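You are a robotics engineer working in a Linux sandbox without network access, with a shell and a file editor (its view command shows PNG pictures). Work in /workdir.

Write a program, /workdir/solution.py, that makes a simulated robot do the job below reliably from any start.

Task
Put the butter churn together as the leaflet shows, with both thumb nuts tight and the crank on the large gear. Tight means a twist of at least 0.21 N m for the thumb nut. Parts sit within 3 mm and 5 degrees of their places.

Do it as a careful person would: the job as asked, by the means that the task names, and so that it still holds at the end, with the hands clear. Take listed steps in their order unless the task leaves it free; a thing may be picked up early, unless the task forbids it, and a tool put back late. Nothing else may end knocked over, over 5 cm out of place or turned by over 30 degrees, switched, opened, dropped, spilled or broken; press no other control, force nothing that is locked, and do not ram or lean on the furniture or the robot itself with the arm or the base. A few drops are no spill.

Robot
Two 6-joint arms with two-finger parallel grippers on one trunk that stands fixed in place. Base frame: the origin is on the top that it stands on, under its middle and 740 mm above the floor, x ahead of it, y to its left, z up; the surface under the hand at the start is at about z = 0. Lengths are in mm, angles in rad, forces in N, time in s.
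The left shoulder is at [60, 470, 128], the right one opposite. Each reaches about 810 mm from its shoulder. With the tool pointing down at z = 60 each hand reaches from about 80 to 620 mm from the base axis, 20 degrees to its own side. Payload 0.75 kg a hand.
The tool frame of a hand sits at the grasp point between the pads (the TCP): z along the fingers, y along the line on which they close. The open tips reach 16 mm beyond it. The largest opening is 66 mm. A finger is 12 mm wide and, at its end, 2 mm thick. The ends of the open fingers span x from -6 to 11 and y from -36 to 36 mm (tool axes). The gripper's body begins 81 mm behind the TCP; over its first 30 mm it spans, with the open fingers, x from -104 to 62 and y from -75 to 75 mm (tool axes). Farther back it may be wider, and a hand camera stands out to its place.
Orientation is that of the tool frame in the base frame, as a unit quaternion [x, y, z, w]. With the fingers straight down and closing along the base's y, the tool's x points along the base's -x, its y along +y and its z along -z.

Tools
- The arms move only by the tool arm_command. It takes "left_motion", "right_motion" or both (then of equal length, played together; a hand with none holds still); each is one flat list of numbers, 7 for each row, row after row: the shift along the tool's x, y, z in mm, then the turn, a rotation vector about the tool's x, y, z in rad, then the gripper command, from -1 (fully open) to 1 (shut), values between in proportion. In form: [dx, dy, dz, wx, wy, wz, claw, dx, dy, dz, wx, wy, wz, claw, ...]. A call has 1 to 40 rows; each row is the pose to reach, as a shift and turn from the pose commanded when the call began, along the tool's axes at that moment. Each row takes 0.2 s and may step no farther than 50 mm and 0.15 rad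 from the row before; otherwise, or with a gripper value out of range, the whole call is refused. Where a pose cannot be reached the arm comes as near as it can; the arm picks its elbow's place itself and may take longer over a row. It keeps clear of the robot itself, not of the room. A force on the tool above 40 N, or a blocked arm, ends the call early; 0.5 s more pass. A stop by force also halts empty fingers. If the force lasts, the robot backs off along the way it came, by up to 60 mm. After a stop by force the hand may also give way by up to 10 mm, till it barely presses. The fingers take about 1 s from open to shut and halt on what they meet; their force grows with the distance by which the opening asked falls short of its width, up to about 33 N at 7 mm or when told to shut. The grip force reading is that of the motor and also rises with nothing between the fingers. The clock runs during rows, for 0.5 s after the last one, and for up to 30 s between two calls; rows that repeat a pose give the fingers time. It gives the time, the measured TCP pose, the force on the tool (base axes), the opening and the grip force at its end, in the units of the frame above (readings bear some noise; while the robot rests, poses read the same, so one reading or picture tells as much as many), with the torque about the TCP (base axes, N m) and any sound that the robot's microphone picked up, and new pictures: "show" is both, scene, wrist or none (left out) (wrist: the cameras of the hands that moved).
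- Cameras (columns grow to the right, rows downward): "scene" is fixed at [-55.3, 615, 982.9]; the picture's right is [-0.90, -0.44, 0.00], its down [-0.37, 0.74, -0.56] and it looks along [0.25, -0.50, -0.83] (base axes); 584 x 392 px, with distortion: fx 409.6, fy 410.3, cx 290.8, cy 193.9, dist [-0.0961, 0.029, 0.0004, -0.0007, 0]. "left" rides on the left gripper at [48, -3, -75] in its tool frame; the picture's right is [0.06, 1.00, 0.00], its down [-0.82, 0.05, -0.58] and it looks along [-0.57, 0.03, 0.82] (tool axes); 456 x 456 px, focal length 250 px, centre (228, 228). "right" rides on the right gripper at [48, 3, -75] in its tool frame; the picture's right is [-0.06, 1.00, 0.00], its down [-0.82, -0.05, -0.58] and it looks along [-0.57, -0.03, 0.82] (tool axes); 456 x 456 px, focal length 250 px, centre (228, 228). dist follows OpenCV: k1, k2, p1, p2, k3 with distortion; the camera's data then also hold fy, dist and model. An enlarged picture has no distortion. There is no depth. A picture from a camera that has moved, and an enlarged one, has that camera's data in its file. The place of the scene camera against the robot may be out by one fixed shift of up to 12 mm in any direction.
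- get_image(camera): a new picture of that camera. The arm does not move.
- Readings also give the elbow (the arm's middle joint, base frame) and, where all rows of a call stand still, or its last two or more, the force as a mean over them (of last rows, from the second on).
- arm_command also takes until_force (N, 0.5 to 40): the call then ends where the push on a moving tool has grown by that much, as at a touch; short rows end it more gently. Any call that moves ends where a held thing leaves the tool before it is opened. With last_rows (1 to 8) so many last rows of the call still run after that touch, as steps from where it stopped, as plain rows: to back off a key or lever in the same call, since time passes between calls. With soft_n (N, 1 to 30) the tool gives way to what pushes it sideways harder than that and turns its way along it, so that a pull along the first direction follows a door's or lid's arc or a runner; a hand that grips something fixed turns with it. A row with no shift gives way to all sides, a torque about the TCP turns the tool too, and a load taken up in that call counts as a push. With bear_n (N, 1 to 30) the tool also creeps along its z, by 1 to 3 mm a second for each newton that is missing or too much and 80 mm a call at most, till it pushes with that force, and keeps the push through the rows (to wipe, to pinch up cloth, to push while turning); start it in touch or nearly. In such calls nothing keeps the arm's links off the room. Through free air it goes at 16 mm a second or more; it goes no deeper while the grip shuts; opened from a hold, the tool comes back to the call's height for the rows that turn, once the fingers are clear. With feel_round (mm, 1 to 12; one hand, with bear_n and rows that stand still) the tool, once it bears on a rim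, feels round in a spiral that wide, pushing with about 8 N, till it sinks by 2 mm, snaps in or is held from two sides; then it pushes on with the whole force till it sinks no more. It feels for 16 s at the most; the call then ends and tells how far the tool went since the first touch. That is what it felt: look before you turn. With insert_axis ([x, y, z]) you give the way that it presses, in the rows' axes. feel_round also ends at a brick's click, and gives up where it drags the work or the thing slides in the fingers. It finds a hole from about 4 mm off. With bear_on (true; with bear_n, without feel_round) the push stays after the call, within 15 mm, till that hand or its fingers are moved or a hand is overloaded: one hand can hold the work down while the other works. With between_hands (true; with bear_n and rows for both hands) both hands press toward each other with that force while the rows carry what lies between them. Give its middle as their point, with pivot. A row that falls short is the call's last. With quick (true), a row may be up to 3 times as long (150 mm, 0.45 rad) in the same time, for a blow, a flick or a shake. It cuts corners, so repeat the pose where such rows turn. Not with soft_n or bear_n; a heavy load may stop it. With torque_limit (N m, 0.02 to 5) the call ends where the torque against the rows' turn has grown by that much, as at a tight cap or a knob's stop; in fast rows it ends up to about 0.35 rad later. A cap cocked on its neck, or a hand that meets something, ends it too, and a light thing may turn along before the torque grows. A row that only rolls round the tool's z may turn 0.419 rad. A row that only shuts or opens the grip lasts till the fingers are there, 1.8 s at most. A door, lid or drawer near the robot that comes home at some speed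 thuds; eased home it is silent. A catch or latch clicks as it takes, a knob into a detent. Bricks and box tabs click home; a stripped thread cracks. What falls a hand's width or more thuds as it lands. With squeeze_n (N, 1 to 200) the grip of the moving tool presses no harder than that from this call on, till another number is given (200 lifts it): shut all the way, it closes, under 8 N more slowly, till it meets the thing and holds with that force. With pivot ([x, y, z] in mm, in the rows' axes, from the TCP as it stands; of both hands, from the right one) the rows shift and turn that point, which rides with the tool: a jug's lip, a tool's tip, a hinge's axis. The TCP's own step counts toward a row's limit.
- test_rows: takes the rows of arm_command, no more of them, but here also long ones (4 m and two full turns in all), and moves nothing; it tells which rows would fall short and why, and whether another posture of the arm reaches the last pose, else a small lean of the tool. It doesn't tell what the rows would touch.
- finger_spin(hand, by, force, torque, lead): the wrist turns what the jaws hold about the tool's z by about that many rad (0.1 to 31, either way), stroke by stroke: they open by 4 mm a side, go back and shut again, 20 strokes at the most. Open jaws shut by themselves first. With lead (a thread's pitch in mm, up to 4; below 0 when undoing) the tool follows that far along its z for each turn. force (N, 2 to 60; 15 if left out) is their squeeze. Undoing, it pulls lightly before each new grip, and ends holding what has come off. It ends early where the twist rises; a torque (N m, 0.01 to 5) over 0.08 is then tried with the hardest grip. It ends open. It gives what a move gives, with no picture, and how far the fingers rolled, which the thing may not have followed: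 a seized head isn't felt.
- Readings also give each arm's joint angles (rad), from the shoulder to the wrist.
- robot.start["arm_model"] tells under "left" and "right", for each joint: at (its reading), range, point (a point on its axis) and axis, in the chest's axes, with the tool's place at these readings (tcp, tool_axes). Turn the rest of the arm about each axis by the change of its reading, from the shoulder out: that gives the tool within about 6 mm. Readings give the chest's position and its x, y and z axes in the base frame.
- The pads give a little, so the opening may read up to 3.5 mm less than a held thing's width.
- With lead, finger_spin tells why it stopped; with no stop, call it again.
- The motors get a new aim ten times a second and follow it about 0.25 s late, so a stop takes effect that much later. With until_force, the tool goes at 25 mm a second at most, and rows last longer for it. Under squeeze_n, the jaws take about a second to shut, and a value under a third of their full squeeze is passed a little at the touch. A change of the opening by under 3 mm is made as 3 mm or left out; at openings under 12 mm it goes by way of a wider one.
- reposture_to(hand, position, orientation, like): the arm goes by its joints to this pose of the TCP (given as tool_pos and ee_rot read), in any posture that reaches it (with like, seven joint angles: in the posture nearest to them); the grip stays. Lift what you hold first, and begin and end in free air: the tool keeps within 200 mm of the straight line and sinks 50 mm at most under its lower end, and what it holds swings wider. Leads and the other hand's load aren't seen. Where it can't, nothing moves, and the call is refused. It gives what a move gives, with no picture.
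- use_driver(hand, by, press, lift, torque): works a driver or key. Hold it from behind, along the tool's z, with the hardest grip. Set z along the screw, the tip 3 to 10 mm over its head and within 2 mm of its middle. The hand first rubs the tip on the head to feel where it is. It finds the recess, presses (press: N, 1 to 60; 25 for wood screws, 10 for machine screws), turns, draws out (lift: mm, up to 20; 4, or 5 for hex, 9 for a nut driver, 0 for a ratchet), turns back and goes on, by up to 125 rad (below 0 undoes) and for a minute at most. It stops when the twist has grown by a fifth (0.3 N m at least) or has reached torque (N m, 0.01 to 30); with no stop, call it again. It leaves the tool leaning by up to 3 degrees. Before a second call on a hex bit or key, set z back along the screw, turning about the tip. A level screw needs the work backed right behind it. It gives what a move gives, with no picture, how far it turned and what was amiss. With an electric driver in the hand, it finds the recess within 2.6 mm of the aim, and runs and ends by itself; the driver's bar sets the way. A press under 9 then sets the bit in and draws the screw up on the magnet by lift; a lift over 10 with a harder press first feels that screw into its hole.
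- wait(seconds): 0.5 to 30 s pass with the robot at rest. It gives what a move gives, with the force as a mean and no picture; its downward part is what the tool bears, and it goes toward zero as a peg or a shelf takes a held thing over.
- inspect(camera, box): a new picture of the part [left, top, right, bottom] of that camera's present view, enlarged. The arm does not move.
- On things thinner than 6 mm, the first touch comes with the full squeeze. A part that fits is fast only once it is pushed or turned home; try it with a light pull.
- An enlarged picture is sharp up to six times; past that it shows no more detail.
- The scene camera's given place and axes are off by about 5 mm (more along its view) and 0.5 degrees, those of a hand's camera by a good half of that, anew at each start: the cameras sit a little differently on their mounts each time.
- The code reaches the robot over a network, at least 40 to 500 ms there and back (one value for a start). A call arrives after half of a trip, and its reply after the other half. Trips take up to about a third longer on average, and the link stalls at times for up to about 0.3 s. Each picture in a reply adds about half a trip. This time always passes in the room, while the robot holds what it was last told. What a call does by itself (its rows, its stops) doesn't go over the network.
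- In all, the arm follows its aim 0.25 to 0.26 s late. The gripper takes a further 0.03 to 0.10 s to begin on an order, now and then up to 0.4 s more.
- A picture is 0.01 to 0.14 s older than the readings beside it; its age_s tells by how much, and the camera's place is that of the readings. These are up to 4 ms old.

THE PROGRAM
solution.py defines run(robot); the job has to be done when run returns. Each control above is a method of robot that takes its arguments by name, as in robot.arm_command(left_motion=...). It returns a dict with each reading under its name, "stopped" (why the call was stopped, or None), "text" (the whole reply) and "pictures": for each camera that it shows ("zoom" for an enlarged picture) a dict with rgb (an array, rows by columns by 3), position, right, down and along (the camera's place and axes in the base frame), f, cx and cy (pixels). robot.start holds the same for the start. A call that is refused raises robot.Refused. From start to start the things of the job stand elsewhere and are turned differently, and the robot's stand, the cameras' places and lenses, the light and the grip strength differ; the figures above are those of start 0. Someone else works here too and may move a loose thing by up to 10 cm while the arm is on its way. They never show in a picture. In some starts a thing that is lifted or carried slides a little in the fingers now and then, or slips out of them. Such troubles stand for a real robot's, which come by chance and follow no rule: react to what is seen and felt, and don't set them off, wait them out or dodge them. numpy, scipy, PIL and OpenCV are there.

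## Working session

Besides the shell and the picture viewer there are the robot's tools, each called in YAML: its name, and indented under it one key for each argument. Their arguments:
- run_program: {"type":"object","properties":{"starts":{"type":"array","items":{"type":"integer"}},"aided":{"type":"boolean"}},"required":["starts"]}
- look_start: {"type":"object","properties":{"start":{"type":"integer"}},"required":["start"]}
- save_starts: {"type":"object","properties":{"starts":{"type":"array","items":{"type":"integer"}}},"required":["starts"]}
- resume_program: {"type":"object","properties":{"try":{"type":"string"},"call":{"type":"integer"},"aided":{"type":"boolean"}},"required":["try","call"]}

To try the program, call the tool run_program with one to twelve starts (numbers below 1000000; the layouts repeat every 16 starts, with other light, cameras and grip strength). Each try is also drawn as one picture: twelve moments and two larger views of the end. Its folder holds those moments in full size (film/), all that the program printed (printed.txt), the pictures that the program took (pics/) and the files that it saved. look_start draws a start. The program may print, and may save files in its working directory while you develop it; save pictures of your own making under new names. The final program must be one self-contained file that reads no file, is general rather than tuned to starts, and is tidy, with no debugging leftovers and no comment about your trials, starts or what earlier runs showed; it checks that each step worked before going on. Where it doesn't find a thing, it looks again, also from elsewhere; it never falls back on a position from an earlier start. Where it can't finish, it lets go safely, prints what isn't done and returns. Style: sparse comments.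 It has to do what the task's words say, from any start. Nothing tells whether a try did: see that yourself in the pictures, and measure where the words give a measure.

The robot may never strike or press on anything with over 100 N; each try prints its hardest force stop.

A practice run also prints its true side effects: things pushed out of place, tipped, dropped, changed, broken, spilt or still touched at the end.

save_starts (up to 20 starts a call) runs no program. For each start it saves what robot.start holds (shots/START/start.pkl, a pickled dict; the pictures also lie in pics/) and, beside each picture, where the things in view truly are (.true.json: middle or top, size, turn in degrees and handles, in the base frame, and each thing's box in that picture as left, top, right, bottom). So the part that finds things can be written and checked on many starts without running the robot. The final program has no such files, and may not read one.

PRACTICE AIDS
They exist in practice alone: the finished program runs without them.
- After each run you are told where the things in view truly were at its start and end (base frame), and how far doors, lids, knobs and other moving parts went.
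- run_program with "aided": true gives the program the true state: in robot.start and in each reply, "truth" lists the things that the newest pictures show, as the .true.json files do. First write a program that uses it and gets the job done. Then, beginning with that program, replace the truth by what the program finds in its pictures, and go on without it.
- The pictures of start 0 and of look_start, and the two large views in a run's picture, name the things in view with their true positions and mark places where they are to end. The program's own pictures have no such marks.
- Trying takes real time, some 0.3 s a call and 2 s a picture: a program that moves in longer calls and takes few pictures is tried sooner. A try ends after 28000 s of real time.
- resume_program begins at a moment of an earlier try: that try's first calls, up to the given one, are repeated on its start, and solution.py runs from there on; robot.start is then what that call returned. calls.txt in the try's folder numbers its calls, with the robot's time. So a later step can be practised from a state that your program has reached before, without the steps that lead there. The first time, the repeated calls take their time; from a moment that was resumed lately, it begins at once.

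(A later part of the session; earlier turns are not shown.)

```bash
cd /workdir && cat src/c_vision.py src/d_arm.py src/e_room.py
```

```text
# ---------------------------------------------------------------- pictures

class View:
    """One picture from a hand's camera."""

    def __init__(self, picture):
        self.rgb = np.asarray(picture["rgb"])
        self.f, self.centre = picture["f"], np.array([picture["cx"], picture["cy"]]) - 0.5
        self.size = np.array(self.rgb.shape[1::-1])
        self.smooth = cv2.GaussianBlur(self.rgb.astype(np.float32), (0, 0), 0.8)
        self.slopes = {}

    def pixels(self, points):
        return self.centre + self.f * points[..., :2] / points[..., 2:3].clip(1)

    def rays(self, uv):
        return np.c_[(uv - self.centre) / self.f, np.ones(len(uv))]

    def at(self, image, uv):
        index = np.rint(uv.clip(0, self.size - 1)).astype(int)
        return image[index[..., 1], index[..., 0]]

    def inside(self, uv, border=3):
        return ((uv > border) & (uv < self.size - 1 - border)).all(-1)

    def project(self, T, edges):
        """Pixels, edge normals and pixels per mm along the edge."""
        points = apply(T, edges[:, :3])
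        uv = self.pixels(points)
        along = (self.pixels(points + 0.1 * edges[:, 3:] @ T[:3, :3].T) - uv) * 10
        length = norm(along, axis=1) + 1e-9
        return uv, np.c_[-along[:, 1], along[:, 0]] / length[:, None], length * (points[:, 2] > 20)

    def project_all(self, R, p, edges):
        """Pixels and edge normals for many poses at once."""
        points = edges[:, :3] @ R.transpose(0, 2, 1) + p[:, None]
        uv = self.pixels(points)
        along = self.pixels(points + edges[:, 3:] @ R.transpose(0, 2, 1)) - uv
        return uv, along[..., ::-1] * (-1, 1) / (norm(along, axis=2, keepdims=True) + 1e-9)

    def support(self, uv, normals, blur, contrast):
        """From 0 to 1: how well the picture shows an edge across each normal."""
        if blur not in self.slopes:
            soft = cv2.GaussianBlur(self.rgb.astype(np.float32), (0, 0), blur)
            gx, gy = (cv2.Sobel(soft, -1, *d) * blur / 8 for d in ((1, 0), (0, 1)))
            self.slopes[blur] = np.dstack([(gx * gx).sum(2), 2 * (gx * gy).sum(2), (gy * gy).sum(2)])
        xx, xy, yy = np.moveaxis(self.at(self.slopes[blur], uv), -1, 0)
        c, s = normals[..., 0], normals[..., 1]
        across = (xx * c * c + xy * c * s + yy * s * s).clip(0)
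        sharp = (np.sqrt(across) - 1.5 * np.sqrt((xx + yy - across).clip(0))).clip(0)
        return sharp / (sharp + contrast) * self.inside(uv, 1)

    def nearest_edges(self, uv, normals, reach, contrast):
        """The offset along each normal to the likeliest edge, and its weight."""
        k = np.arange(-reach - 1, reach + 1.1, 0.5)
        profile = 0
        for aside in (-1, 0, 1):
            grid = (uv + aside * normals[:, ::-1] * (1, -1))[:, None] + k[:, None] * normals[:, None]
            grid = grid.astype(np.float32)
            profile = profile + cv2.remap(self.smooth, grid[..., 0], grid[..., 1], cv2.INTER_CUBIC,
                                          borderMode=cv2.BORDER_REPLICATE) / 3
        slope = norm(profile[:, 2:] - profile[:, :-2], axis=2)
        before, here, after, k = slope[:, :-2], slope[:, 1:-1], slope[:, 2:], k[2:-2]
        merit = ((here > before) & (here >= after) & (here > 0.55 * contrast)) * np.sqrt(here)
        merit = merit * np.exp(-0.5 * (k / (0.6 * reach)) ** 2)
        at = np.arange(len(uv)), merit.argmax(1)
        a, b, c = before[at], here[at], after[at]
        offset = k[at[1]] + 0.25 * (a - c) / np.minimum(a - 2 * b + c, -1e-6)
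        return offset.clip(-reach, reach), (merit[at] > 0) * np.minimum(b / (1.6 * contrast), 1)

    def white(self):
        """The colour of the table."""
        pixels = self.smooth[::4, ::4].reshape(-1, 3)
        bright = pixels.max(1)
        pale = (np.ptp(pixels, axis=1) < 0.2 * bright) & (bright > np.percentile(bright, 45))
        return np.median(pixels[pale], axis=0) if pale.sum() > 50 else np.full(3, 150.0)

    def colours(self, white):
        hue, saturation, value = cv2.split(cv2.cvtColor(self.smooth / np.float32(white), cv2.COLOR_RGB2HSV))
        hue = wrap(hue, 360)
        return {
            "red": (abs(hue) < 12) & (saturation > 0.4) & (value > 0.25),
            "brown": (hue > 4) & (hue < 33) & (saturation > 0.17) & (saturation < 0.7) & (value > 0.2) & (value < 1.05),
            "wood": (hue > 22) & (hue < 44) & (saturation > 0.3) & (saturation < 0.8) & (value > 0.4),
            "yellow": (hue > 32) & (hue < 68) & (saturation > np.where(hue > 44, 0.3, 0.6)) & (value > 0.25),
            "tray": ((abs(hue) > 150) & (saturation > 0.2)) | ((saturation < 0.16) & (value > 0.35) & (value < 0.85)),
            "dark": (saturation < 0.3) & (value < 0.6),
            "any": value > 0.3,
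        }


class Match:
    """A shape fitted to the edges in one picture. Poses are in the camera's frame."""

    def __init__(self, view, shape, T, cov, screens):
        self.view, self.shape, self.screens = view, shape, screens
        self.T = self.guess = T
        self.cov = cov + np.diag(spread(0.05, 0.05, 0.02, 0.02) ** 2)
        self.information = np.zeros((6, 6))
        self.quality = self.crown = 0.0
        self.choose_edges()

    def unhidden(self, points):
        free = ~blocked(points, inv(self.T)[:3, 3], self.shape.solids, -0.15)
        for T, solids, margin in self.screens:
            if free.any():
                free[free] = ~blocked(apply(inv(T) @ self.T, points[free]), inv(T)[:3, 3], solids, margin)
        return free

    def choose_edges(self):
        edges = self.shape.contours(inv(self.T)[:3, 3])
        uv, _, length = self.view.project(self.T, edges)
        length = length * self.view.inside(uv)
        spacing = max(2.5, length.sum() / 700)
        edges = edges[np.arange(len(edges)) * 0.618034 % 1 < length / spacing]
        self.edges = edges[self.unhidden(edges[:, :3])]

    def shown(self):
        """The share of the shape's near side that the picture shows."""
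        eye = inv(self.T)[:3, 3]
        points = self.shape.contours(eye)[::5, :3]
        points = points[~blocked(points, eye, self.shape.solids, -0.15)]
        return (self.view.inside(self.view.pixels(apply(self.T, points))) & self.unhidden(points)).mean()

    def rates(self, normals):
        """How far each edge moves along its normal, in pixels, with a twist of the shape."""
        p = apply(self.T, self.edges[:, :3])
        g = np.c_[normals, -(normals * p[:, :2]).sum(1) / p[:, 2]] * self.view.f / p[:, 2:] @ self.T[:3, :3]
        return np.c_[g, np.cross(self.edges[:, :3], g)]

    def doubt(self):
        J = self.rates(self.view.project(self.T, self.edges)[1])
        return np.sqrt(np.percentile(((J @ self.cov) * J).sum(1), 85))

    def search(self, tries=1200):
        """Try random poses within the doubt, from coarse to fine."""
        doubt, root = self.doubt(), np.linalg.cholesky(self.cov)
        edges = self.edges[::max(1, len(self.edges) // 110)]
        best, scale = np.zeros(6), 1.3
        while scale * doubt > 0.7:
            blur = 2 ** np.clip(round(np.log2(scale * doubt / 5)), 0, 3)
            draws = best + scale * RNG.standard_normal((tries, 6)) * (np.arange(tries) > 0)[:, None]
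            twists = draws @ root.T
            R = self.guess[:3, :3] @ Rotation.from_rotvec(twists[:, 3:]).as_matrix()
            uv, normals = self.view.project_all(R, apply(self.guess, twists[:, :3]), edges)
            score = self.view.support(uv, normals, 1.1 * blur, self.shape.contrast).mean(1)
            k = (score - 0.002 * (draws ** 2).sum(1)).argmax()
            best, scale, tries = draws[k], scale * 0.42, max(tries // 2, 150)
            self.T = self.guess @ step(twists[k])

    def refine(self):
        grain = max(1.0, 0.3 * self.view.f / norm(self.T[:3, 3]))
        for i, reach in enumerate(np.array([4, 3, 2.5, 2, 2]) * grain):
            if i in (0, 2):
                self.choose_edges()
            if len(self.edges) < 12:
                return
            uv, normals, _ = self.view.project(self.T, self.edges)
            offset, strength = self.view.nearest_edges(uv, normals, reach, self.shape.contrast)
            J, moved = self.rates(normals), np.zeros(6)
            for _ in range(3):
                weight = strength / (1 + ((offset - J @ moved) / (0.35 * reach)) ** 2) ** 2 / (0.8 * grain) ** 2
                H = J.T @ (weight[:, None] * J)
                so_far = step_of(inv(self.guess) @ self.T)
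                pull = J.T @ (weight * offset)
                moved = np.linalg.solve(np.eye(6) + self.cov @ H, self.cov @ pull - so_far)
            self.T = self.T @ step(moved)
        hit = (strength > 0) & (abs(offset - J @ moved) < 0.9 * grain)
        self.quality = hit.mean()
        upper = self.edges[:, 2] > self.shape.height / 2
        self.crown = self.view.support(uv, normals, 1.1, self.shape.contrast) @ upper / (upper.sum() + 1)
        self.seen = self.T @ step(np.linalg.solve(H + np.diag(spread(2, 2, 4, 4) ** -2), pull - H @ moved))
        self.weigh(H / (weight.sum() + 1e-9))

    def weigh(self, H):
        """Edges err together: they count as a dozen readings, and tell the distance poorly."""
        points = apply(self.T, self.edges[:, :3])
        middle = points.mean(0)
        size = norm(middle) / self.view.f
        error = self.shape.error + 0.2 * size
        H = H * 12 * self.quality ** 2 * (size / error) ** 2
        sight = np.r_[middle @ self.T[:3, :3], 0, 0, 0] * 0.6 * error / norm(points.std(0))
        self.information = np.linalg.solve(np.eye(6) + H @ np.outer(sight, sight), H)

    def merit(self):
        moved = step_of(inv(self.guess) @ self.T)
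        return self.quality - 0.003 * moved @ np.linalg.solve(self.cov, moved)

    def run(self, tries=1200):
        """The best of a fit from the guess and of up to three from a search."""
        fits = [self]
        for k in range(4 if len(self.edges) >= 12 else 0):
            fits.append(copy(self))
            if k:
                fits[-1].search(tries)
            fits[-1].refine()
            if k and not 0.4 < max(fit.quality for fit in fits) < 0.85:
                break
        return max(fits, key=Match.merit)


# ---------------------------------------------------------------- moving an arm

def camera_mount(side):
    s = 1 if side == "left" else -1
    right, along = np.array([0.06 * s, 0.9982, 0]), np.array([-0.5738, 0.0346 * s, 0.8183])
    axes = Rotation.from_matrix(np.c_[right, np.cross(along, right), along]).as_matrix()
    return pose((47.5, -3 * s, -75.7), axes)


class Arm:
    """Moves are given in joint readings; the commands allow for each joint's sag and play."""

    PLAY = np.array([2.7, 13.5, 4.5, 2.2, 3.2, 2.2]) / 1000
    WIDEST = 66.0

    def __init__(self, robot, belief, side):
        self.robot, self.side = robot, side
        self.linkage = Linkage(robot.start, side)
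        self.tool = Tool(belief, self.linkage)
        self.camera = Frame(belief, self.tool, camera_mount(side), spread(3, 3, 0.4, 0.4))
        self.read(robot.start)
        self.command, self.sag = self.tool.q, np.zeros(6)
        self.opening, self.held, self.adrift = self.WIDEST, None, True

    def read(self, reply):
        T = pose(reply[self.side + "_tool_pos"], Rotation.from_quat(reply[self.side + "_ee_rot"]).as_matrix())
        self.tool.follow(self.linkage.blend(T, reply[self.side + "_joint angles"]))
        self.width = reply[self.side + "_grip_width"]
        self.reply = reply

    def strain(self, q):
        """Small in an easy posture, infinite near a joint's end or a singular posture."""
        bend = q[2] - self.linkage.crook
        spare = min((q - self.linkage.limits[:, 0]).min(), (self.linkage.limits[:, 1] - q).min(),
                    bend - 0.15, q[4] - 0.3, 1.6 - abs(q[3]), 1.9 - abs(q[0]))
        return np.inf if spare < 0.07 else 0.25 / spare + 0.1 * q[5] ** 2

    def play(self, rows, goal, **options):
        """Play rows that end at the commanded joints goal; tells whether they ran to their end."""
        motion = np.c_[rows, np.full(len(rows), 1 - 2 * self.opening / self.WIDEST)].ravel().tolist()
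        self.read(self.robot.arm_command(**{self.side + "_motion": motion}, **options))
        ran = not self.reply["stopped"] and "out of reach" not in self.reply["text"]
        self.command = goal if ran else self.tool.q + self.sag
        self.adrift |= not ran
        return ran

    def send(self, commands, **options):
        for first in range(0, len(commands), 40):
            batch, back = commands[first:first + 40], inv(self.linkage.forward(self.command))
            if not self.play([step_of(back @ self.linkage.forward(q)) for q in batch], batch[-1], **options):
                raise Trouble("the %s arm was stopped: %s" % (self.side, self.reply["stopped"] or "out of reach"))

    def roll(self, angle, rate, **options):
        """Turn the last joint alone to angle, by rate a row; tells whether it got there."""
        marks = np.linspace(self.command[5], angle, 2 + int(abs(angle - self.command[5]) / rate))[1:]
        return all(self.play([(0, 0, 0, 0, 0, a - self.command[5]) for a in batch], np.r_[self.command[:5], batch[-1]], **options)
                   for batch in np.array_split(marks, 1 + len(marks) // 40))

    def twist(self):
        """The torque that resists a roll, in N m."""
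        return -self.tool.world()[:3, 2] @ self.reply[self.side + "_torque"]

    def follow(self, path, pace=28.0, learn=True):
        """Go along a path of joint readings, easing in and out. pace is in mm a row."""
        path = np.array([self.tool.q, *path])
        poses = [self.linkage.forward(q) for q in path]
        lengths = [max(norm(t[:3]), 300 * norm(t[3:]), 1e-6)
                   for t in (step_of(inv(a) @ b) for a, b in zip(poses, poses[1:]))]
        along = np.r_[0, np.cumsum(lengths)]
        count = int(along[-1] / pace) + (1 if along[-1] < 4 else 3)
        speed = np.minimum(np.minimum(np.arange(count) + 1, count - np.arange(count)), 3)
        marks = along[-1] * np.cumsum(speed) / speed.sum()
        path = np.array([np.interp(marks, along, joint) for joint in path.T]).T
        stands, commands = self.tool.q, []
        side = ((self.command - stands - self.sag) / self.PLAY).clip(-0.5, 0.5)
        for q in path:
            moving = abs(q - stands) > 0.0007
            side = np.where(moving, np.sign(q - stands), side)
            stands = np.where(moving, q, stands)
            commands.append(q + self.sag + side * self.PLAY)
        self.send(self.gentle(commands + commands[-1:]))
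        if learn:
            self.sag += (path[-1] - self.tool.q) * (0.7 if along[-1] > 40 else 0.3)

    def gentle(self, commands):
        """Put in rows wherever one step would be too long."""
        rows = []
        for a, b in zip([self.command] + commands, commands):
            t = step_of(inv(self.linkage.forward(a)) @ self.linkage.forward(b))
            rows += list(np.linspace(a, b, 2 + int(max(norm(t[:3]) / 42, norm(t[3:]) / 0.125)))[1:])
        return rows

    def line_to(self, T):
        here = self.tool.world()
        shift, swing = T[:3, 3] - here[:3, 3], turn_of(T[:3, :3] @ here[:3, :3].T)
        shares = np.linspace(0, 1, 2 + int(norm(shift) / 10 + norm(swing) / 0.1))[1:]
        return [self.tool.inverse(pose(here[:3, 3] + s * shift, turn(s * swing) @ here[:3, :3])) for s in shares]

    def straight(self, T, pace=12.0, learn=True):
        self.follow(self.line_to(T), pace, learn)

    def rise(self, height, pace=12.0):
        """Go straight up by height, or as far as the arm reaches."""
        path = list(takewhile(lambda q: self.strain(q) < np.inf, self.line_to(raised(self.tool.world(), height))))
        if path:
            self.follow(path, pace)

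    def travel(self, stops, pace):
        for q in stops:
            count = int(abs(q - self.tool.q).max() / 0.05)
            if count or q is stops[-1]:
                self.follow(np.linspace(self.tool.q, q, count + 2)[1:], pace)

    def settle(self, T, within=1.0, tries=5):
        for _ in range(tries):
            error = step_of(inv(self.tool.world()) @ T)
            if norm(error[:3]) < within and norm(error[3:]) < within / 80:
                break
            self.straight(T)

    def zero(self):
        """Have the commanded pose set outright, since rows only tell how it changes."""
        T = self.linkage.forward(self.command)
        self.read(self.robot.reposture_to(hand=self.side, position=T[:3, 3].tolist(), like=list(self.reply[self.side + "_joint angles"]),
                                          orientation=Rotation.from_matrix(T[:3, :3]).as_quat().tolist()))
        self.adrift = False

    def relax(self):
        """Command the pose where the arm stands, so that it pushes on nothing."""
        self.send(self.gentle([self.tool.q + self.sag]))

    def grip(self, opening, **options):
        self.opening = opening
        self.send([self.command] * 3, **options)


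# ---------------------------------------------------------------- keeping clear

def padded(solids):
    """The planes of convex solids as one array."""
    faces = [planes(s) for s in solids]
    return np.array([np.resize(f, (max(map(len, faces)), 4)) for f in faces])


class Room:
    """The gap between one arm, with what it carries, and everything else."""

    LINK_RADIUS, BODY_MARGIN, FAR = 48.0, 7.0, 40.0

    def __init__(self, arm, things, opening, load=None, grasp=None, stroke=0.0):
        self.arm = arm
        others = [t.points() for t in things if t.known and t is not load]
        self.points = np.vstack(others + [np.zeros((0, 3))])
        x, y, _ = arm.linkage.shoulder
        columns = [(x, side * y, z, r) for side in (1, -1) for z, r in ((25, 105), (70, 70), (120, 70), (170, 70))]
        columns += [(0, 0, z, 60) for z in range(20, 500, 40)]
        self.fixed = np.vstack([arc(*c)[::12, :3] for c in columns])
        self.floor = max([t.shape.height + 15 for t in things if not t.known], default=0)
        # The leaflet leans back just beyond the work.
        self.back = max(self.points[:, 0].max(initial=0), 450)
        solids = hand_solids(opening, stroke) + ([apply(grasp, s) for s in load.shape.bulk] if load else [])
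        self.corners, self.faces = np.vstack(solids), padded(solids)
        self.faces[2:6, :, 3] -= self.BODY_MARGIN
        self.skirt = np.hstack([np.full(len(s), self.BODY_MARGIN * (2 <= k < 6)) for k, s in enumerate(solids)])

    def gap(self, q):
        T = self.arm.tool.forward(q)
        corners = apply(T, self.corners)
        gaps = [self.FAR, (corners[:, 2] - self.skirt).min() - self.floor, (self.back + 0.45 * corners[:, 2] - corners[:, 0]).min()]
        points = np.vstack([self.points, self.fixed])
        points = points[((points > corners.min(0) - self.FAR) & (points < corners.max(0) + self.FAR)).all(1)]
        if len(points):
            gaps.append((self.faces[..., :3] @ apply(inv(T), points).T + self.faces[..., 3:]).max(1).min())
        joints = self.arm.linkage.chain(self.arm.tool.bent(q))[1]
        tall = self.points[self.points[:, 2] > 60]
        for a, b in ((joints[1], joints[2]), (joints[2], joints[3])):
            if len(tall):
                share = ((tall - a) @ (b - a) / norm(b - a) ** 2).clip(0, 1)
                gaps.append(norm(tall - a - share[:, None] * (b - a), axis=1).min() - self.LINK_RADIUS)
        return min(gaps)

    def cost(self, T, least=1.0):
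        """How awkward a pose is; infinite where it cannot be had."""
        q = self.arm.tool.inverse(T)
        strain = self.arm.strain(q)
        if strain == np.inf:
            return strain
        gap = self.gap(q)
        return np.inf if gap < least else strain + 3 / (gap - least + 1)

    def clear(self, stops, margin):
        """Whether the way through stops keeps the margin, which tapers off toward both ends."""
        ends = [(self.arm.tool.forward(q), min(0.8 * gap, gap) - 0.5)
                for q, gap in ((q, self.gap(q)) for q in (stops[0], stops[-1]))]
        for a, b in zip(stops, stops[1:]):
            for q in np.linspace(a, b, 2 + int(norm((b - a) * (500, 500, 350, 200, 200, 130)) / 10))[1:]:
                T = self.arm.tool.forward(q)
                room = [gap + 0.3 * np.hypot(*(T - end)[:2, 3]) + 4 * norm(T[:3, :3] - end[:3, :3]) for end, gap in ends]
                if self.gap(q) < min(margin, *room):
                    return False
        return True

    def lifted(self, q, height):
        """The posture above q, drawn in toward the shoulder as far as that height asks."""
        T = self.arm.tool.forward(q)
        T[2, 3] = max(T[2, 3], height)
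        inward = np.r_[(self.arm.linkage.shoulder - T[:3, 3])[:2], 0]
        for share in np.arange(0, 0.6, 0.02):
            above = self.arm.tool.inverse(pose(share * inward) @ T)
            if self.arm.strain(above) < np.inf:
                return above
        return q

    def detours(self, start, goal):
        low = min(self.arm.tool.forward(q)[2, 3] for q in (start, goal))
        for rise in (0, 25, 50, 80, 110, 150, 190, 230, 280, 340):
            yield [self.lifted(start, low + rise), self.lifted(goal, low + rise)]
        rng = np.random.default_rng(0)
        for _ in range(250):
            height, near = low + rng.uniform(20, 300), (start, goal)[rng.integers(2)]
            T = pose(np.r_[rng.uniform(-220, 220, 2), 0]) @ self.arm.tool.forward(near)
            middle = self.lifted(self.arm.tool.inverse(T), height)
            if self.arm.strain(middle) < np.inf:
                yield [self.lifted(start, height), middle, self.lifted(goal, rng.uniform(low, height))]

    def route(self, goal):
        start = self.arm.tool.q
        for margin in (22, 12):
            for stops in self.detours(start, goal):
                if self.clear([start, *stops, goal], margin):
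                    return [*stops, goal]
        raise Trouble("the %s arm has no clear way" % self.arm.side)
```

```bash
cd /workdir && cat src/f_bench.py src/g_search.py
```

```text
# ---------------------------------------------------------------- looking

class Bench:
    """The robot, the things on the table and what the hand cameras tell of them."""

    KINDS = ["stand", "lid", "dasher", "jar", "nut", "nut", "small gear", "large gear", "crank", "tray", "tray"]

    def __init__(self, robot):
        self.robot, self.belief = robot, Belief()
        self.arms = [Arm(robot, self.belief, side) for side in ("left", "right")]
        self.things = [Thing(self.belief, kind) for kind in self.KINDS]
        for arm in self.arms:
            self.sight_fingers(arm, View(robot.start["pictures"][arm.side]))

    def thing(self, kind):
        return next(t for t in self.things if t.kind == kind)

    def room(self, arm):
        return Room(arm, self.things, arm.width, arm.held, arm.held and arm.held.local)

    def park(self, arm):
        x, y, _ = arm.linkage.shoulder
        rest = arm.tool.inverse(pose((x + 200, y, 330), pointing(0)))
        if abs(rest - arm.tool.q).max() > 0.1:
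            arm.travel(self.room(arm).route(rest), 28)
        if arm.adrift:
            arm.zero()

    def travel(self, arm, T):
        for other in self.arms:
            if other is not arm:
                self.park(other)
        arm.travel(self.room(arm).route(arm.tool.inverse(T)), 18 if arm.held else 28)

    def picture(self, arm):
        return View(self.robot.get_image(camera=arm.side)["pictures"][arm.side])

    def close_up(self, arm, points):
        """An enlarged picture round some points of the base frame, or None if they are out of view."""
        seen = apply(inv(arm.camera.world()), points)
        uv = 228 + 250 * seen[:, :2] / seen[:, 2:].clip(1)
        uv = uv[(abs(uv - 228) < 228).all(1)]
        if not len(uv):
            return None
        half = np.clip(np.ptp(uv, axis=0).max() * 0.6 + 8, 38, 227)
        middle = np.clip((uv.min(0) + uv.max(0)) / 2, half, 456 - half)
        box = [int(v) for v in (*(middle - half), *(middle + half))]
        return View(self.robot.inspect(camera=arm.side, box=box)["pictures"]["zoom"])

    def screens(self, arm, thing, T):
        """What may hide a thing that stands at T in the camera's frame."""
        eye = inv(arm.camera.world())
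        screens = [(inv(arm.camera.local), [planes(s) for s in hand_solids(arm.width)[:4]], 1.0)]
        for other in self.things:
            if other.known and other is not thing and other.shape.solids:
                place = T @ other.local if other.parent is thing else eye @ other.world()
                screens.append((place, other.shape.solids, 0.2 if other.fitted and thing.fitted else 1.0))
        return screens

    def match(self, arm, view, thing, tries):
        T, J = self.belief.relative(arm.camera, thing)
        return Match(view, thing.shape, T, J @ self.belief.cov @ J.T, self.screens(arm, thing, T)).run(tries)

    def observe(self, arm, view, thing, tries=1200):
        """Refine a thing's pose. True if it is seen, False if it is missed, None if it is not in view."""
        if view is None:
            return None
        match = self.match(arm, view, thing, tries)
        if len(match.edges) < 30:
            return None
        if match.quality < 0.55:
            return False
        self.belief.update(arm.camera, thing, match.seen, match.information)
        return True

    def look(self, arm):
        view = self.picture(arm)
        return {t: self.observe(arm, view, t) for t in self.things if t.known and t.kind != "tray"}

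    def study(self, arm, thing, points=None):
        return self.observe(arm, self.close_up(arm, thing.points() if points is None else points), thing)

    def sight_fingers(self, arm, view):
        T, J = self.belief.relative(arm.camera, arm.tool)
        match = Match(view, finger_shape(arm.width), T, J @ self.belief.cov @ J.T, []).run()
        if match.quality > 0.75:
            self.belief.update(arm.camera, arm.tool, match.seen, match.information)

    def vantage(self, arm, point, distance, slant=None, bearing=None):
        """A tool pose that shows point in the clear upper part of the picture, or None."""
        ray = apply(arm.camera.local, np.array([0, -0.4, 0.92]) * distance)
        room, options = self.room(arm), []
        for lean in np.arange(-30, 51, 10) * DEG:
            for yaw in np.arange(24) * PI / 12:
                R = pointing(yaw, lean)
                T = pose(point - R @ ray, R)
                q = arm.tool.inverse(T)
                cost = arm.strain(q) + 0.3 * norm(q - arm.tool.q) + 4 * (lean - (slant or 0)) ** 2
                options.append((cost + (0 if bearing is None else 2 * wrap(yaw - bearing) ** 2), T))
        for cost, T in sorted(options, key=lambda o: o[0]):
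            if cost < np.inf and room.cost(T, 15) < np.inf:
                return T
        return None


# ---------------------------------------------------------------- finding things

class Sweep:
    """Guesses (x, y, yaw) at where a picture shows a shape that rests on the table in one of its lies."""

    def __init__(self, view, eye, shape, lie, masks, clear):
        self.view, self.eye, self.shape, self.lie, self.masks, self.clear = view, eye, shape, lie, masks, clear
        above, tipped = apply(inv(lie), (0, 0, 1e4)), tilt_of(lie) > 0
        edges = shape.contours(above)
        edges = edges[(abs(edges[:, 3:] @ lie[2, :3]) < 0.5 + 0.3 * tipped) & ~blocked(edges[:, :3], above, shape.solids, -0.15)]
        edges = edges[np.linspace(0, len(edges) - 1, 70).astype(int)]
        self.edges = np.c_[apply(lie, edges[:, :3]), edges[:, 3:] @ lie[:3, :3].T]
        self.spots = {colour: apply(lie, spots * (1, 1, 1 - 0.35 * tipped)) for colour, spots in shape.spots.items()}
        self.period = 2 * PI if tipped else shape.period

    def seeds(self, count):
        """Guesses that put a spot of the shape on a pixel of its colour; small patches get their share."""
        colour, spots = next(iter(self.spots.items()))
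        mask = cv2.morphologyEx(np.uint8(self.masks[colour] & self.clear), cv2.MORPH_OPEN, np.ones((2, 2)))
        _, labels, stats, _ = cv2.connectedComponentsWithStats(mask)
        pixels, area = np.argwhere(mask)[:, ::-1], stats[labels[mask > 0], cv2.CC_STAT_AREA]
        if not len(pixels):
            return np.zeros((0, 3))
        weight = 1 / area.clip((self.shape.girth * self.view.f / self.eye[2, 3]) ** 2)
        count = min(count, 60 * len(pixels))
        rays = self.view.rays(RNG.choice(pixels, count, p=weight / weight.sum())) @ self.eye[:3, :3].T
        x, y, z = RNG.choice(spots, count).T
        points = self.eye[:2, 3] + rays[:, :2] * ((z + 2 - self.eye[2, 3]) / rays[:, 2].clip(None, -0.01))[:, None]
        yaw = RNG.uniform(0, self.period, count)
        return np.c_[points - np.c_[x * np.cos(yaw) - y * np.sin(yaw), x * np.sin(yaw) + y * np.cos(yaw)], yaw]

    def scores(self, guesses, blur):
        view, back = self.view, inv(self.eye)
        R = back[:3, :3] @ Rotation.from_rotvec(guesses * (0, 0, 1)).as_matrix()
        p = apply(back, guesses * (1, 1, 0) + (0, 0, 2))
        uv, normals = view.project_all(R, p, self.edges)
        score = (view.support(uv, normals, blur, self.shape.contrast) * view.at(self.clear, uv)).mean(1)
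        for colour, spots in self.spots.items():
            uv = view.pixels(spots @ R.transpose(0, 2, 1) + p[:, None])
            shown = view.inside(uv) & view.at(self.clear, uv)
            score *= 0.1 + ((view.at(self.masks[colour], uv) & shown).sum(1) / (shown.sum(1) + 1)) ** 1.5
        return score

    def distinct(self, guesses, blur, count):
        scores, kept = self.scores(guesses, blur), []
        guesses = guesses[np.argsort(-scores)[:(scores > 0.06).sum()]]
        while len(guesses) and len(kept) < count:
            kept.append(guesses[0])
            apart = norm(guesses[:, :2] - guesses[0, :2], axis=1) / self.shape.radius
            if self.shape.radius > 35 and self.period or self.period > PI:
                apart += abs(wrap(guesses[:, 2] - guesses[0, 2], self.period))
            guesses = guesses[apart > (0.5 if self.shape.radius > 35 else 1.2)]
        return np.reshape(kept, (-1, 3))

    def run(self, allowed):
        """The likeliest poses in the camera's frame."""
        guesses = self.seeds(40000 if "any" in self.shape.spots else 12000)
        guesses = guesses[allowed(guesses[:, :2])]
        grain = self.eye[2, 3] / self.view.f
        coarse, fine = (1.1 * 2 ** round(np.log2(max(max(self.shape.radius, 25) / grain / k, 1))) for k in (22, 44))
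        for blur, count in ((coarse, 10), (fine, 6)):
            if len(guesses):
                scale = blur * grain * np.array([1, 1, 1.5 / self.shape.radius])
                guesses = self.distinct(guesses, blur, count)[:, None] + scale * RNG.standard_normal((200, 3))
                guesses = guesses.reshape(-1, 3)
        guesses = self.distinct(guesses, fine, 3) if len(guesses) else []
        return [inv(self.eye) @ flat(x, y, 2, yaw) @ self.lie for x, y, yaw in guesses]


class Search(Bench):
    REGION = np.array([(0, -620), (560, 780)])
    STATIONS = [(330, 170), (330, 470), (170, 330), (450, 330), (330, -130), (330, -370), (170, -260), (450, -260),
                (200, 30), (450, 30), (200, 600), (420, 620), (200, -480), (420, -500)]

    def unscreened(self, arm, view, thing):
        """A mask of the pixels that show neither the fingers nor another known thing."""
        mask = np.ones(view.rgb.shape[:2], np.uint8)
        solids = [apply(inv(arm.camera.local), s) for s in hand_solids(arm.width)[:4]]
        for other in self.things:
            if other.known and thing not in (other, other.parent) and other.shape.solids:
                solids += [apply(inv(arm.camera.world()) @ other.world(), s) for s in other.shape.bulk]
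        for solid in solids:
            if solid[:, 2].max() > 20:
                cv2.fillConvexPoly(mask, cv2.convexHull(view.pixels(solid).clip(-9999, 9999).astype(np.int32)), 0)
        return cv2.erode(mask, np.ones((3, 3), np.uint8)) > 0

    def vacant(self, thing, places):
        """At which places a thing could stand, among the things that are known."""
        free = ((places > self.REGION[0]) & (places < self.REGION[1])).all(1)
        for other in self.things:
            kinds = {other.kind, thing.kind}
            if other.known and other is not thing and ("tray" not in kinds or kinds <= {"tray", "stand"}):
                if other.world()[2, 3] < 12:
                    free &= norm(places - other.world()[:2, 3], axis=1) > 0.8 * (other.shape.girth + thing.shape.girth)
        return free

    def sweep(self, arm, view, white, thing, count=3):
        eye, masks, clear = arm.camera.world(), view.colours(white), self.unscreened(arm, view, thing)

        def allowed(places):
            return self.vacant(thing, places) & (norm(places - eye[:2, 3], axis=1) < 120 + eye[2, 3])
        return [T for lie in thing.shape.lies[:None if thing.strayed else 1]
                for T in Sweep(view, eye, thing.shape, lie, masks, clear).run(allowed)[:count]]

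    def trial(self, arm, view, thing, T, slack, tries=500, askew=False):
        """A match that starts from pose T in the camera's frame, pinned to its line of sight."""
        world = arm.camera.world() @ T
        level = pose(thing.shape.edges[:, :3].mean(0), world[:3, :3].T)
        J = adjoint(inv(world @ level)) @ arm.camera.jacobian()
        cov = J @ self.belief.cov @ J.T + np.diag((spread(40, 8, 6, 30) if askew else spread(40, 2.5, 0.5, 30)) ** 2)
        sight = inv(T @ level)[:3, 3]
        pinned = np.diag(np.r_[np.zeros(5), (thing.shape.radius / slack / 1.5) ** 2])
        pinned[:3, :3] = (np.eye(3) - np.outer(sight, sight) / (sight @ sight)) / slack ** 2
        cov = adjoint(level) @ np.linalg.inv(np.linalg.inv(cov) + pinned) @ adjoint(level).T
        return Match(view, thing.shape, T, cov, self.screens(arm, thing, T)).run(tries)

    def best_twin(self, arm, view, thing, T):
        """The best match among the turns at which a thing looks much the same."""
        trials = [self.trial(arm, view, thing, T @ flat(0, 0, 0, yaw), 0.6, 200) for yaw in thing.shape.twins]
        return max(trials, key=lambda match: match.quality + match.crown)

    def examine(self, arm, zoom, thing, guesses):
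        """The best match in an enlarged picture; a thing that has strayed may lie askew."""
        matches = sorted((self.trial(arm, zoom, thing, T, 1.5, 1500) for T in guesses), key=lambda m: -m.quality)
        found = []
        for match in matches[:4 if thing.strayed else 1]:
            for _ in range(2 if thing.strayed and match.quality > 0.3 else 0):
                twin = self.best_twin(arm, zoom, thing, match.T)
                askew = self.trial(arm, zoom, thing, twin.T, 1.5, 4000, True)
                match = askew if twin.quality < min(askew.quality - 0.03, 0.85) else twin
            found.append(self.best_twin(arm, zoom, thing, match.T) if match.quality > 0.5 else match)
        return max(found, key=lambda m: m.quality)

    def spot(self, arm, view, thing):
        """Look for a thing anywhere in a picture, and make sure of it in an enlarged one."""
        shape, white, tried = thing.shape, view.white(), []
        small, roughs = shape.radius < 40, []
        for T in self.sweep(arm, view, white, thing):
            turned = 0 if thing.strayed else yaw_of(thing.local) - yaw_of(arm.camera.world() @ T)
            roughs.append(self.trial(arm, view, thing, T @ flat(0, 0, 0, turned - wrap(turned, shape.period or 1)), 2.5))
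        for rough in sorted(roughs, key=lambda m: -m.quality):
            points = apply(arm.camera.world() @ rough.T, shape.points)
            middle = points.mean(0)
            if rough.shown() < 0.62 or rough.quality < (0.3 if small else 0.65) or any(norm(middle - p) < 20 for p in tried):
                continue
            tried.append(middle)
            zoom = self.close_up(arm, middle + (points - middle) * (1.3 if thing.strayed else 1))
            match = self.examine(arm, zoom, thing, [rough.T] + (self.sweep(arm, zoom, white, thing, 2) if small else []))
            if match.quality > {"tray": 0.8, "large gear": 0.6}.get(thing.kind, 0.7) and match.shown() > 0.62:
                self.put_on_table(thing, arm.camera.world() @ match.T)
                self.belief.update(arm.camera, thing, match.seen, match.information)
                return True
        return False

    def put_on_table(self, thing, T):
        if thing.strayed:
            thing.put(None, T, np.zeros(6))
            thing.loosen(spread(100, 8, 10, 20), pose(R=T[:3, :3].T))
        elif thing.kind in ("stand", "tray"):
            thing.put(None, flat(*T[:2, 3], 0, yaw_of(T)), spread(100, 0.1, 0.03, 20))
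        else:
            thing.put(None, flat(*T[:2, 3], 2.5, yaw_of(T)), spread(100, 2, 0.8, 20))
        thing.known = True

    def scan(self, arm):
        """Refine what is known and look for the rest."""
        view, missed = self.picture(arm), set()
        for thing in self.things:
            if thing.known and thing.kind != "tray":
                self.observe(arm, view, thing)
        for thing in self.things:
            if not thing.known and thing.kind not in missed and not self.spot(arm, view, thing):
                missed.add(thing.kind)

    def visit(self, place, distance, bearing=None):
        """Scan a place on the table with the nearer arm."""
        arm = self.arms[int(place[1] < 20)]
        T = self.vantage(arm, np.array([*place, 0.0]), distance, -15 * DEG, bearing)
        if T is not None:
            self.travel(arm, T)
            self.scan(arm)

    def survey(self, wanted):
        for bearing in (None, PI / 2, -PI / 2):
            for place in self.STATIONS:
                if all(thing.known for thing in wanted):
                    return
                self.visit(place, 450, bearing)

    def locate(self, thing):
        """Find a thing that has moved: near where it was, then anywhere."""
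        for distance, bearing in ((330, None), (330, PI / 2), (330, -PI / 2), (450, PI)):
            if not thing.known:
                self.visit(thing.local[:2, 3], distance, bearing)
        self.survey([thing])
        if not thing.known:
            raise Halt("the %s is not to be seen" % thing.kind)

    def find_missing(self):
        for thing in self.things:
            if not thing.known:
                self.locate(thing)

    def lose(self, thing, why):
        thing.forget()
        raise Trouble("the %s %s" % (thing.kind, why))

    def confirm(self, arm, thing):
        """Make sure of a thing from near by, and of which way round it lies."""
        view = self.close_up(arm, thing.points())
        if not self.observe(arm, view, thing):
            self.lose(thing, "is not where it was")
        if len(thing.shape.twins) > 1:
            T = self.belief.relative(arm.camera, thing)[0]
            turned = yaw_of(inv(T) @ self.best_twin(arm, view, thing, T).T)
            return thing.spin(turned - wrap(turned, thing.shape.twins[1]))
        return np.eye(4)
```

```bash
cd /workdir && cat src/h_handling.py
```

```text
# ---------------------------------------------------------------- picking and placing

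ANY_TURN = np.arange(24) * PI / 12


class Hold:
    """Where the fingertips go on a part, and at which turns about the upright they may close."""

    def __init__(self, point, width, turns=ANY_TURN, spare=14.0, pad=2.5, cost=0.0, leans=(0, 12, -12, 24, -24, 36)):
        self.point, self.turns, self.leans = np.array(point, float), turns, np.array(leans) * DEG
        self.width, self.opening, self.pad, self.cost = width, min(width + spare, Arm.WIDEST), pad, cost

    def grasps(self):
        """Poses of the tool in the part's frame, each after its cost."""
        for lean, yaw in product(self.leans, self.turns):
            R = pointing(yaw, lean)
            yield self.cost + 15 * lean ** 2, pose(self.point + (0, 0, 5 * abs(np.sin(lean))) - R @ (self.pad, 0, 16), R)

    def felt(self, arm):
        return max(self.width - 4, 1.5) < arm.width < self.width + 3


class Pinch(Hold):
    """A hold across a part that has tipped over, with the hand leaning toward the part's top."""

    WAISTS = {"dasher": ((0, 0, 85), 11.8), "nut": ((0, 0, 9.2), 27.2), "small gear": ((0, 0, 4.6), 29),
              "large gear": ((0, 0, 4.6), 59), "crank": ((25.6, 0, 28), 20)}

    def __init__(self, part):
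        T = part.world()
        self.tilt, up = tilt_of(T), np.arctan2(T[2, 1], T[2, 0])
        super().__init__(*self.WAISTS[part.kind], ANY_TURN if self.tilt > 165 * DEG else [up], leans=(0, 12, 24, 32, 38))

    def grasps(self):
        for lean, up in product(self.tilt - self.leans, self.turns):
            for R in (pointing(up, -lean), pointing(up + PI, lean)):
                yield 6 * lean, pose(self.point - R @ (self.pad, 0, 12), R)


HOLDS = {
    "jar": [Hold((50 * np.cos(a), 50 * np.sin(a), JAR_TOP - 24), 4, (a - PI / 2, a + PI / 2), 22)
            for a in np.arange(16) * PI / 8],
    "dasher": [Hold((0, 0, 103), 11.8, spare=18)],
    "lid": [Hold((66, 0, 7), 36, [PI]), Hold((-66, 0, 7), 36, [0])],
    "nut": [Hold((0, 0, 4), 27.2, ANY_TURN[1::2], pad=0)],
    "small gear": [Hold((0, 0, 11.5), 15.5, ANY_TURN[::6], 17), Hold((0, 0, 11.5), 20.5, ANY_TURN[3::6], 12, cost=2)],
    "large gear": [Hold((0, 0, 11.5), 19)],
    "crank": [Hold((-12, 0, 2), 22, [0])],
}
# Good enough to move a part about the table, but not to fit it.
LOOSE_HOLDS = {"crank": [Hold((25.6, 0, 18), 18, ANY_TURN[2:-1], 18)]}


class Seat:
    """A place for a part: its mating point goes to spot on base, at one of the turns.

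    It slides down from the height entry, past rims of (height, thing to aim at or None).
    """

    def __init__(self, base, spot, entry, rims=(), turns=ANY_TURN, mate=np.eye(4)):
        self.base, self.spot, self.mate = base, pose(spot), mate
        self.entry, self.rims, self.turns = entry, rims, turns

    def centre(self):
        return self.base.world() @ self.spot if self.base else self.spot

    def world(self, yaw, lift=0.0):
        return self.centre() @ flat(0, 0, lift, yaw) @ inv(self.mate)

    def misfit(self, T):
        """Where a part at pose T has its mating point, in the seat's frame."""
        return inv(self.centre()) @ T @ self.mate


class Hands(Search):
    HOVER = 50.0
    SLIDE = np.array([1, 0.2, 1, 0.4 * DEG, 2 * DEG, 0.6 * DEG])
    whim = 0.0

    def placing(self, room, grasp, seat):
        """The easiest turn at which a part held by grasp goes to its seat, and its cost."""
        def cost(yaw):
            above = room.cost(seat.world(yaw, seat.entry + 12) @ grasp, 4)
            return above if above == np.inf else above + room.arm.strain(room.arm.tool.inverse(seat.world(yaw) @ grasp))
        return min((cost(yaw), yaw) for yaw in seat.turns)

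    def plan(self, arm, part, seat, holds=None):
        """The cheapest hold and grasp with which one arm takes a part to its seat."""
        holds, options = holds or HOLDS[part.kind] + ([] if seat and seat.base else LOOSE_HOLDS.get(part.kind, [])), []
        room, others = Room(arm, self.things, holds[0].opening), [t for t in self.things if t is not part]
        for hold in holds:
            for cost, grasp in hold.grasps():
                T = part.world() @ grasp
                cost += room.cost(T) + self.whim * RNG.random()
                if cost < np.inf:
                    options.append((cost + room.cost(raised(T, self.HOVER), 4), hold, grasp))
        best = (np.inf, None, None)
        for cost, hold, grasp in sorted(options, key=lambda o: o[0]):
            if cost + 1 >= best[0]:
                break
            closing = Room(arm, others, hold.opening, stroke=hold.opening - hold.width)
            cost += closing.cost(part.world() @ grasp) - arm.strain(arm.tool.inverse(part.world() @ grasp))
            if seat and cost < best[0]:
                cost += self.placing(Room(arm, self.things, hold.opening, part, inv(grasp)), grasp, seat)[0]
            if cost < best[0]:
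                best = (cost, hold, grasp)
        return (*best, arm)

    def seize(self, arm, part, hold, grasp):
        """Bring the open fingers round a thing by sight, and shut them."""
        def over(height):
            return raised(part.world() @ grasp, height)
        arm.grip(hold.opening)
        self.travel(arm, over(self.HOVER))
        part.loosen(spread(1, 0, 0, 1))
        self.look(arm)
        spun = inv(self.confirm(arm, part))
        grasp, point = spun @ grasp, apply(spun, hold.point)
        above = min(part.points()[:, 2].max() - apply(over(0), (0, 0, 16))[2] + 6, 30 if part.kind != "dasher" else 48)
        arm.straight(over(above))
        arm.settle(over(above), 1.5)
        if self.study(arm, part) is False:
            self.lose(part, "is not where it was")
        arm.straight(over(2))
        arm.settle(over(0))
        arm.relax()
        arm.grip(0, squeeze_n=200)
        if not hold.felt(arm):
            part.loosen(spread(4, 1, 2, 10))
            raise Trouble("the fingers missed the %s (opening %.1f)" % (part.kind, arm.width))
        return point

    def pick(self, arm, part, hold, grasp, lift=30):
        point = self.seize(arm, part, hold, grasp)
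        local = inv(arm.tool.world()) @ part.world()
        local[1, 3] -= apply(local, point)[1]
        part.put(arm.tool, local, spread(1, 1, 2, 3))
        arm.held, arm.hold, part.fitted = part, hold, False
        arm.rise(lift, 8)
        self.gauge(arm)

    def gauge(self, arm):
        """Measure how the part lies in the fingers, where it may have slid; tells whether it was seen."""
        part = arm.held
        view = self.close_up(arm, apply(part.world(), part.shape.points * 1.15))
        for doubt in (2, 4, 7):
            part.loosen(self.SLIDE * doubt, inv(part.local))
            part.loosen(spread(0, 2 * doubt, 0, 0), pose(R=part.world()[:3, :3].T))
            if self.observe(arm, view, part, 3000):
                return True
        return False

    def watch(self, arm, seat, part):
        """Measure a part and the work round its seat in one picture."""
        view = self.close_up(arm, apply(seat.centre(), rod(max(45, part.shape.radius + 15), -10, seat.entry + 25)))
        if arm.held:
            part.loosen(self.SLIDE, inv(part.local))
        seen = {t: self.observe(arm, view, t) for t in self.things if t is part or t.known and (t.fitted or t.kind == "stand")}
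        if arm.held and seen[part] is False:
            self.gauge(arm)
        return seen

    def offset(self, arm, seat, yaw, q=None):
        """How far the held part's mating point is from its seat: x, y, height and turn."""
        T = seat.misfit(arm.tool.forward(arm.tool.q if q is None else q) @ arm.held.local)
        return np.r_[T[:3, 3], wrap(yaw_of(T) - yaw)]

    def posture(self, arm, seat, yaw, wanted):
        """The joints that give a wanted offset with the waist and the elbow left as they are."""
        q, free = arm.tool.q.copy(), np.eye(6)[[1, 3, 4, 5]]
        for _ in range(3):
            now = self.offset(arm, seat, yaw, q)
            rates = np.array([self.offset(arm, seat, yaw, q + 1e-4 * joint) - now for joint in free]) * 1e4
            q += np.linalg.solve(rates.T, wanted - now) @ free
        return q

    def aim(self, arm, seat, yaw, wanted, within=0.4):
        """Nudge the wrist till a dip of the shoulder alone would give the wanted offset."""
        levers = np.array([0, 0, 0, 200, 200, np.hypot(0.5 * arm.held.shape.radius, norm((arm.held.local @ seat.mate)[:2, 3]))])
        for _ in range(9):
            q = self.posture(arm, seat, yaw, wanted)
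            miss = (q - arm.tool.q) * levers
            if norm(miss) < within:
                break
            arm.follow([np.where(abs(miss) > within / 2, q, arm.tool.q)])

    def dip(self, arm, seat, yaw, height):
        q = arm.tool.q.copy()
        q[1] = self.posture(arm, seat, yaw, (0, 0, height, 0))[1]
        arm.follow([q], 2, False)
        return self.offset(arm, seat, yaw)[2]

    def scrub(self, arm, seat, yaw, height, radius):
        """Rub the part round a small circle while the shoulder bears down toward height."""
        now, shoulder = self.offset(arm, seat, yaw), self.posture(arm, seat, yaw, (0, 0, height, 0))[1]
        path = np.array([self.posture(arm, seat, yaw, now + (*aside, 0, 0)) for aside in polygon(radius, 10) + [(radius, 0), (0, 0)]])
        path[:, 1] = shoulder
        arm.follow(path, 0.9, False)
        return self.offset(arm, seat, yaw)[2]

    def engage(self, arm, seat, yaw, level, guide=None):
        """Peck and rub lightly, ever farther round, till the part slips past the rim at level."""
        for k, aside in enumerate([(0, 0)] * 2 + polygon(1.3, 3) + polygon(-2.2, 5)):
            if self.offset(arm, seat, yaw)[2] < level + 1.2:
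                self.dip(arm, seat, yaw, level + 3.5)
            if k:
                self.watch(arm, seat, arm.held)
            centre = apply(inv(seat.centre()) @ guide.world(), (0, 0, guide.shape.height))[:2] if guide else (0, 0)
            turned = (0, 0, 1, -1)[k % 4] * 4 * DEG * (arm.held.shape.radius < 50)
            self.aim(arm, seat, yaw, (*np.add(centre, aside), level, turned))
            height = self.dip(arm, seat, yaw, level - 5)
            if height < level - 2.5 or self.scrub(arm, seat, yaw, level - 5, 1.5 if k == 1 else 1) < level - 2.5:
                return
        raise Trouble("the %s does not go in" % arm.held.kind)

    def lower(self, arm, seat, yaw):
        """Let the part down in steps till something bears it, and tell at which height."""
        height = self.offset(arm, seat, yaw)[2]
        while True:
            goal = max(height - max(6, 0.6 * height), -2.5)
            arm.straight(seat.world(yaw, goal) @ inv(arm.held.local), max(3, height / 8), goal > 3 and not seat.rims)
            self.watch(arm, seat, arm.held)
            height = self.offset(arm, seat, yaw)[2]
            if height > goal + 2.5 or goal < 0:
                return height

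    def approach(self, arm, seat):
        """Carry the part to just above its seat; gives the turn at which it is to go in."""
        part, room = arm.held, self.room(arm)
        cost, yaw = self.placing(room, inv(part.local), seat)
        if cost == np.inf:
            raise Trouble("the %s cannot reach its place in this grip" % part.kind)

        def over(lift):
            return seat.world(yaw, seat.entry + lift) @ inv(part.local)
        # The part hides its seat, so that is first seen from a little way off.
        off = pose(over(0)[:3, 0] * (-35, -35, 0)) @ over(18) if part.shape.radius < 50 else over(55)
        peek = seat.base and room.cost(off, 6) < np.inf
        self.travel(arm, off if peek else over(15))
        if not self.gauge(arm) and seat.base:
            raise Trouble("the %s has shifted in the fingers" % part.kind)
        stand = self.thing("stand")
        stand.loosen(spread(2, 0, 0, 0.7))
        seen = self.look(arm)
        if seat.base and seen[stand] is False and not any(hit for t, hit in seen.items() if t.fitted):
            self.lose(stand, "is not where it was")
        if peek:
            self.watch(arm, seat, part)
            arm.straight(over(12))
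        arm.straight(over(4), 6)
        arm.settle(over(4), 1.5)
        self.watch(arm, seat, part)
        return yaw

    def place(self, arm, seat):
        part, stand = arm.held, self.thing("stand")
        yaw = self.approach(arm, seat)
        for level, guide in seat.rims:
            self.engage(arm, seat, yaw, level, guide)
        for _ in range(3):
            height = self.lower(arm, seat, yaw)
            if height < 2.5:
                break
            self.engage(arm, seat, yaw, height)
        else:
            raise Trouble("the %s does not go down" % part.kind)
        self.release(arm, stand if seat.base else None)

    def release(self, arm, base):
        part, hold = arm.held, arm.hold
        arm.relax()
        arm.held = None
        part.put(base, inv(base.world()) @ part.world() if base else part.world(), spread(1, 1.5, 1.5, 3))
        part.fitted = base is not None
        arm.grip(hold.opening)
        arm.rise(min(part.shape.height - hold.point[2], 42) + 18)

    def table_seats(self, part, arms, lie=np.eye(4)):
        """Bare places on the table with the turns at which a part has room there, the handiest first."""
        places = np.mgrid[140:440:30, -330:460:30].reshape(2, -1).T
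        far = np.max([abs(norm(places - arm.linkage.shoulder[:2], axis=1) - 350) for arm in arms], axis=0)
        hulls = [planes(other.points()[:, :2]) for other in self.things if other.known and other is not part]
        for place in places[np.argsort(far + 0.5 * abs(places[:, 0] - 240))]:
            outlines = (apply(flat(*place, 0, yaw) @ lie, part.shape.points)[:, :2] for yaw in ANY_TURN)
            roomy = [all((points @ hull[:, :2].T + hull[:, 2]).min(0).max() > 18 for hull in hulls) for points in outlines]
            if any(roomy):
                yield Seat(None, (*place, 0), 12, turns=ANY_TURN[roomy], mate=inv(lie))

    def set_down(self, arm):
        """Put the held part on the table, as nearly upright as the hand can lean."""
        part, room, grasp = arm.held, self.room(arm), inv(arm.held.local)
        hand = Room(arm, [t for t in self.things if t is not part], arm.hold.opening)
        axis = np.cross((0, 0, 1), grasp[:3, 2])
        for tilt in np.arange(0, PI - tilt_of(grasp) + 0.01, 6 * DEG):
            lie = part.shape.resting(turn(axis * tilt / (norm(axis) + 1e-9)))
            for seat in islice(self.table_seats(part, [arm], lie), 20):
                seat.turns = [yaw for yaw in seat.turns if hand.cost(seat.world(yaw) @ grasp) < 3.5]
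                if seat.turns and self.placing(room, grasp, seat)[0] < 5:
                    self.place(arm, seat)
                    return part.forget()
        raise Trouble("there is no room to set the %s down" % part.kind)

    def right(self, part):
        """Turn a part that has tipped over toward upright, and find it again."""
        if part.kind not in Pinch.WAISTS:
            raise Halt("the %s has tipped over" % part.kind)
        cost, hold, grasp, arm = min((self.plan(arm, part, None, [Pinch(part)]) for arm in self.arms), key=lambda p: p[0])
        if cost == np.inf:
            raise Trouble("the %s has tipped over where it cannot be taken hold of" % part.kind)
        self.pick(arm, part, hold, grasp)
        self.set_down(arm)
        self.locate(part)

    def relay(self, part, seat):
        """The cheapest plan that puts a part down where the arm nearest to its seat can take it, and that place."""
        taker = min(self.arms, key=lambda arm: norm(arm.linkage.shoulder - seat.centre()[:3, 3]))
        giver = min(self.arms, key=lambda arm: self.plan(arm, part, None)[0])
        best, lying = (np.inf, None, None), (part.parent, part.local)
        for k, rest in enumerate(islice(self.table_seats(part, (giver, taker)), 30)):
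            if k > 3 and best[0] < np.inf:
                break
            cost, hold, grasp, _ = plan = self.plan(giver, part, rest)
            if cost < best[0]:
                yaw = self.placing(Room(giver, self.things, hold.opening, part, inv(grasp)), grasp, rest)[1]
                part.parent, part.local = None, rest.world(yaw)
                cost += self.plan(taker, part, seat)[0]
                part.parent, part.local = lying
                rest.turns = [turn for turn in rest.turns if abs(wrap(turn - yaw)) < 0.3]
                best = min(best, (cost, plan, rest), key=lambda b: b[0])
        return best
```

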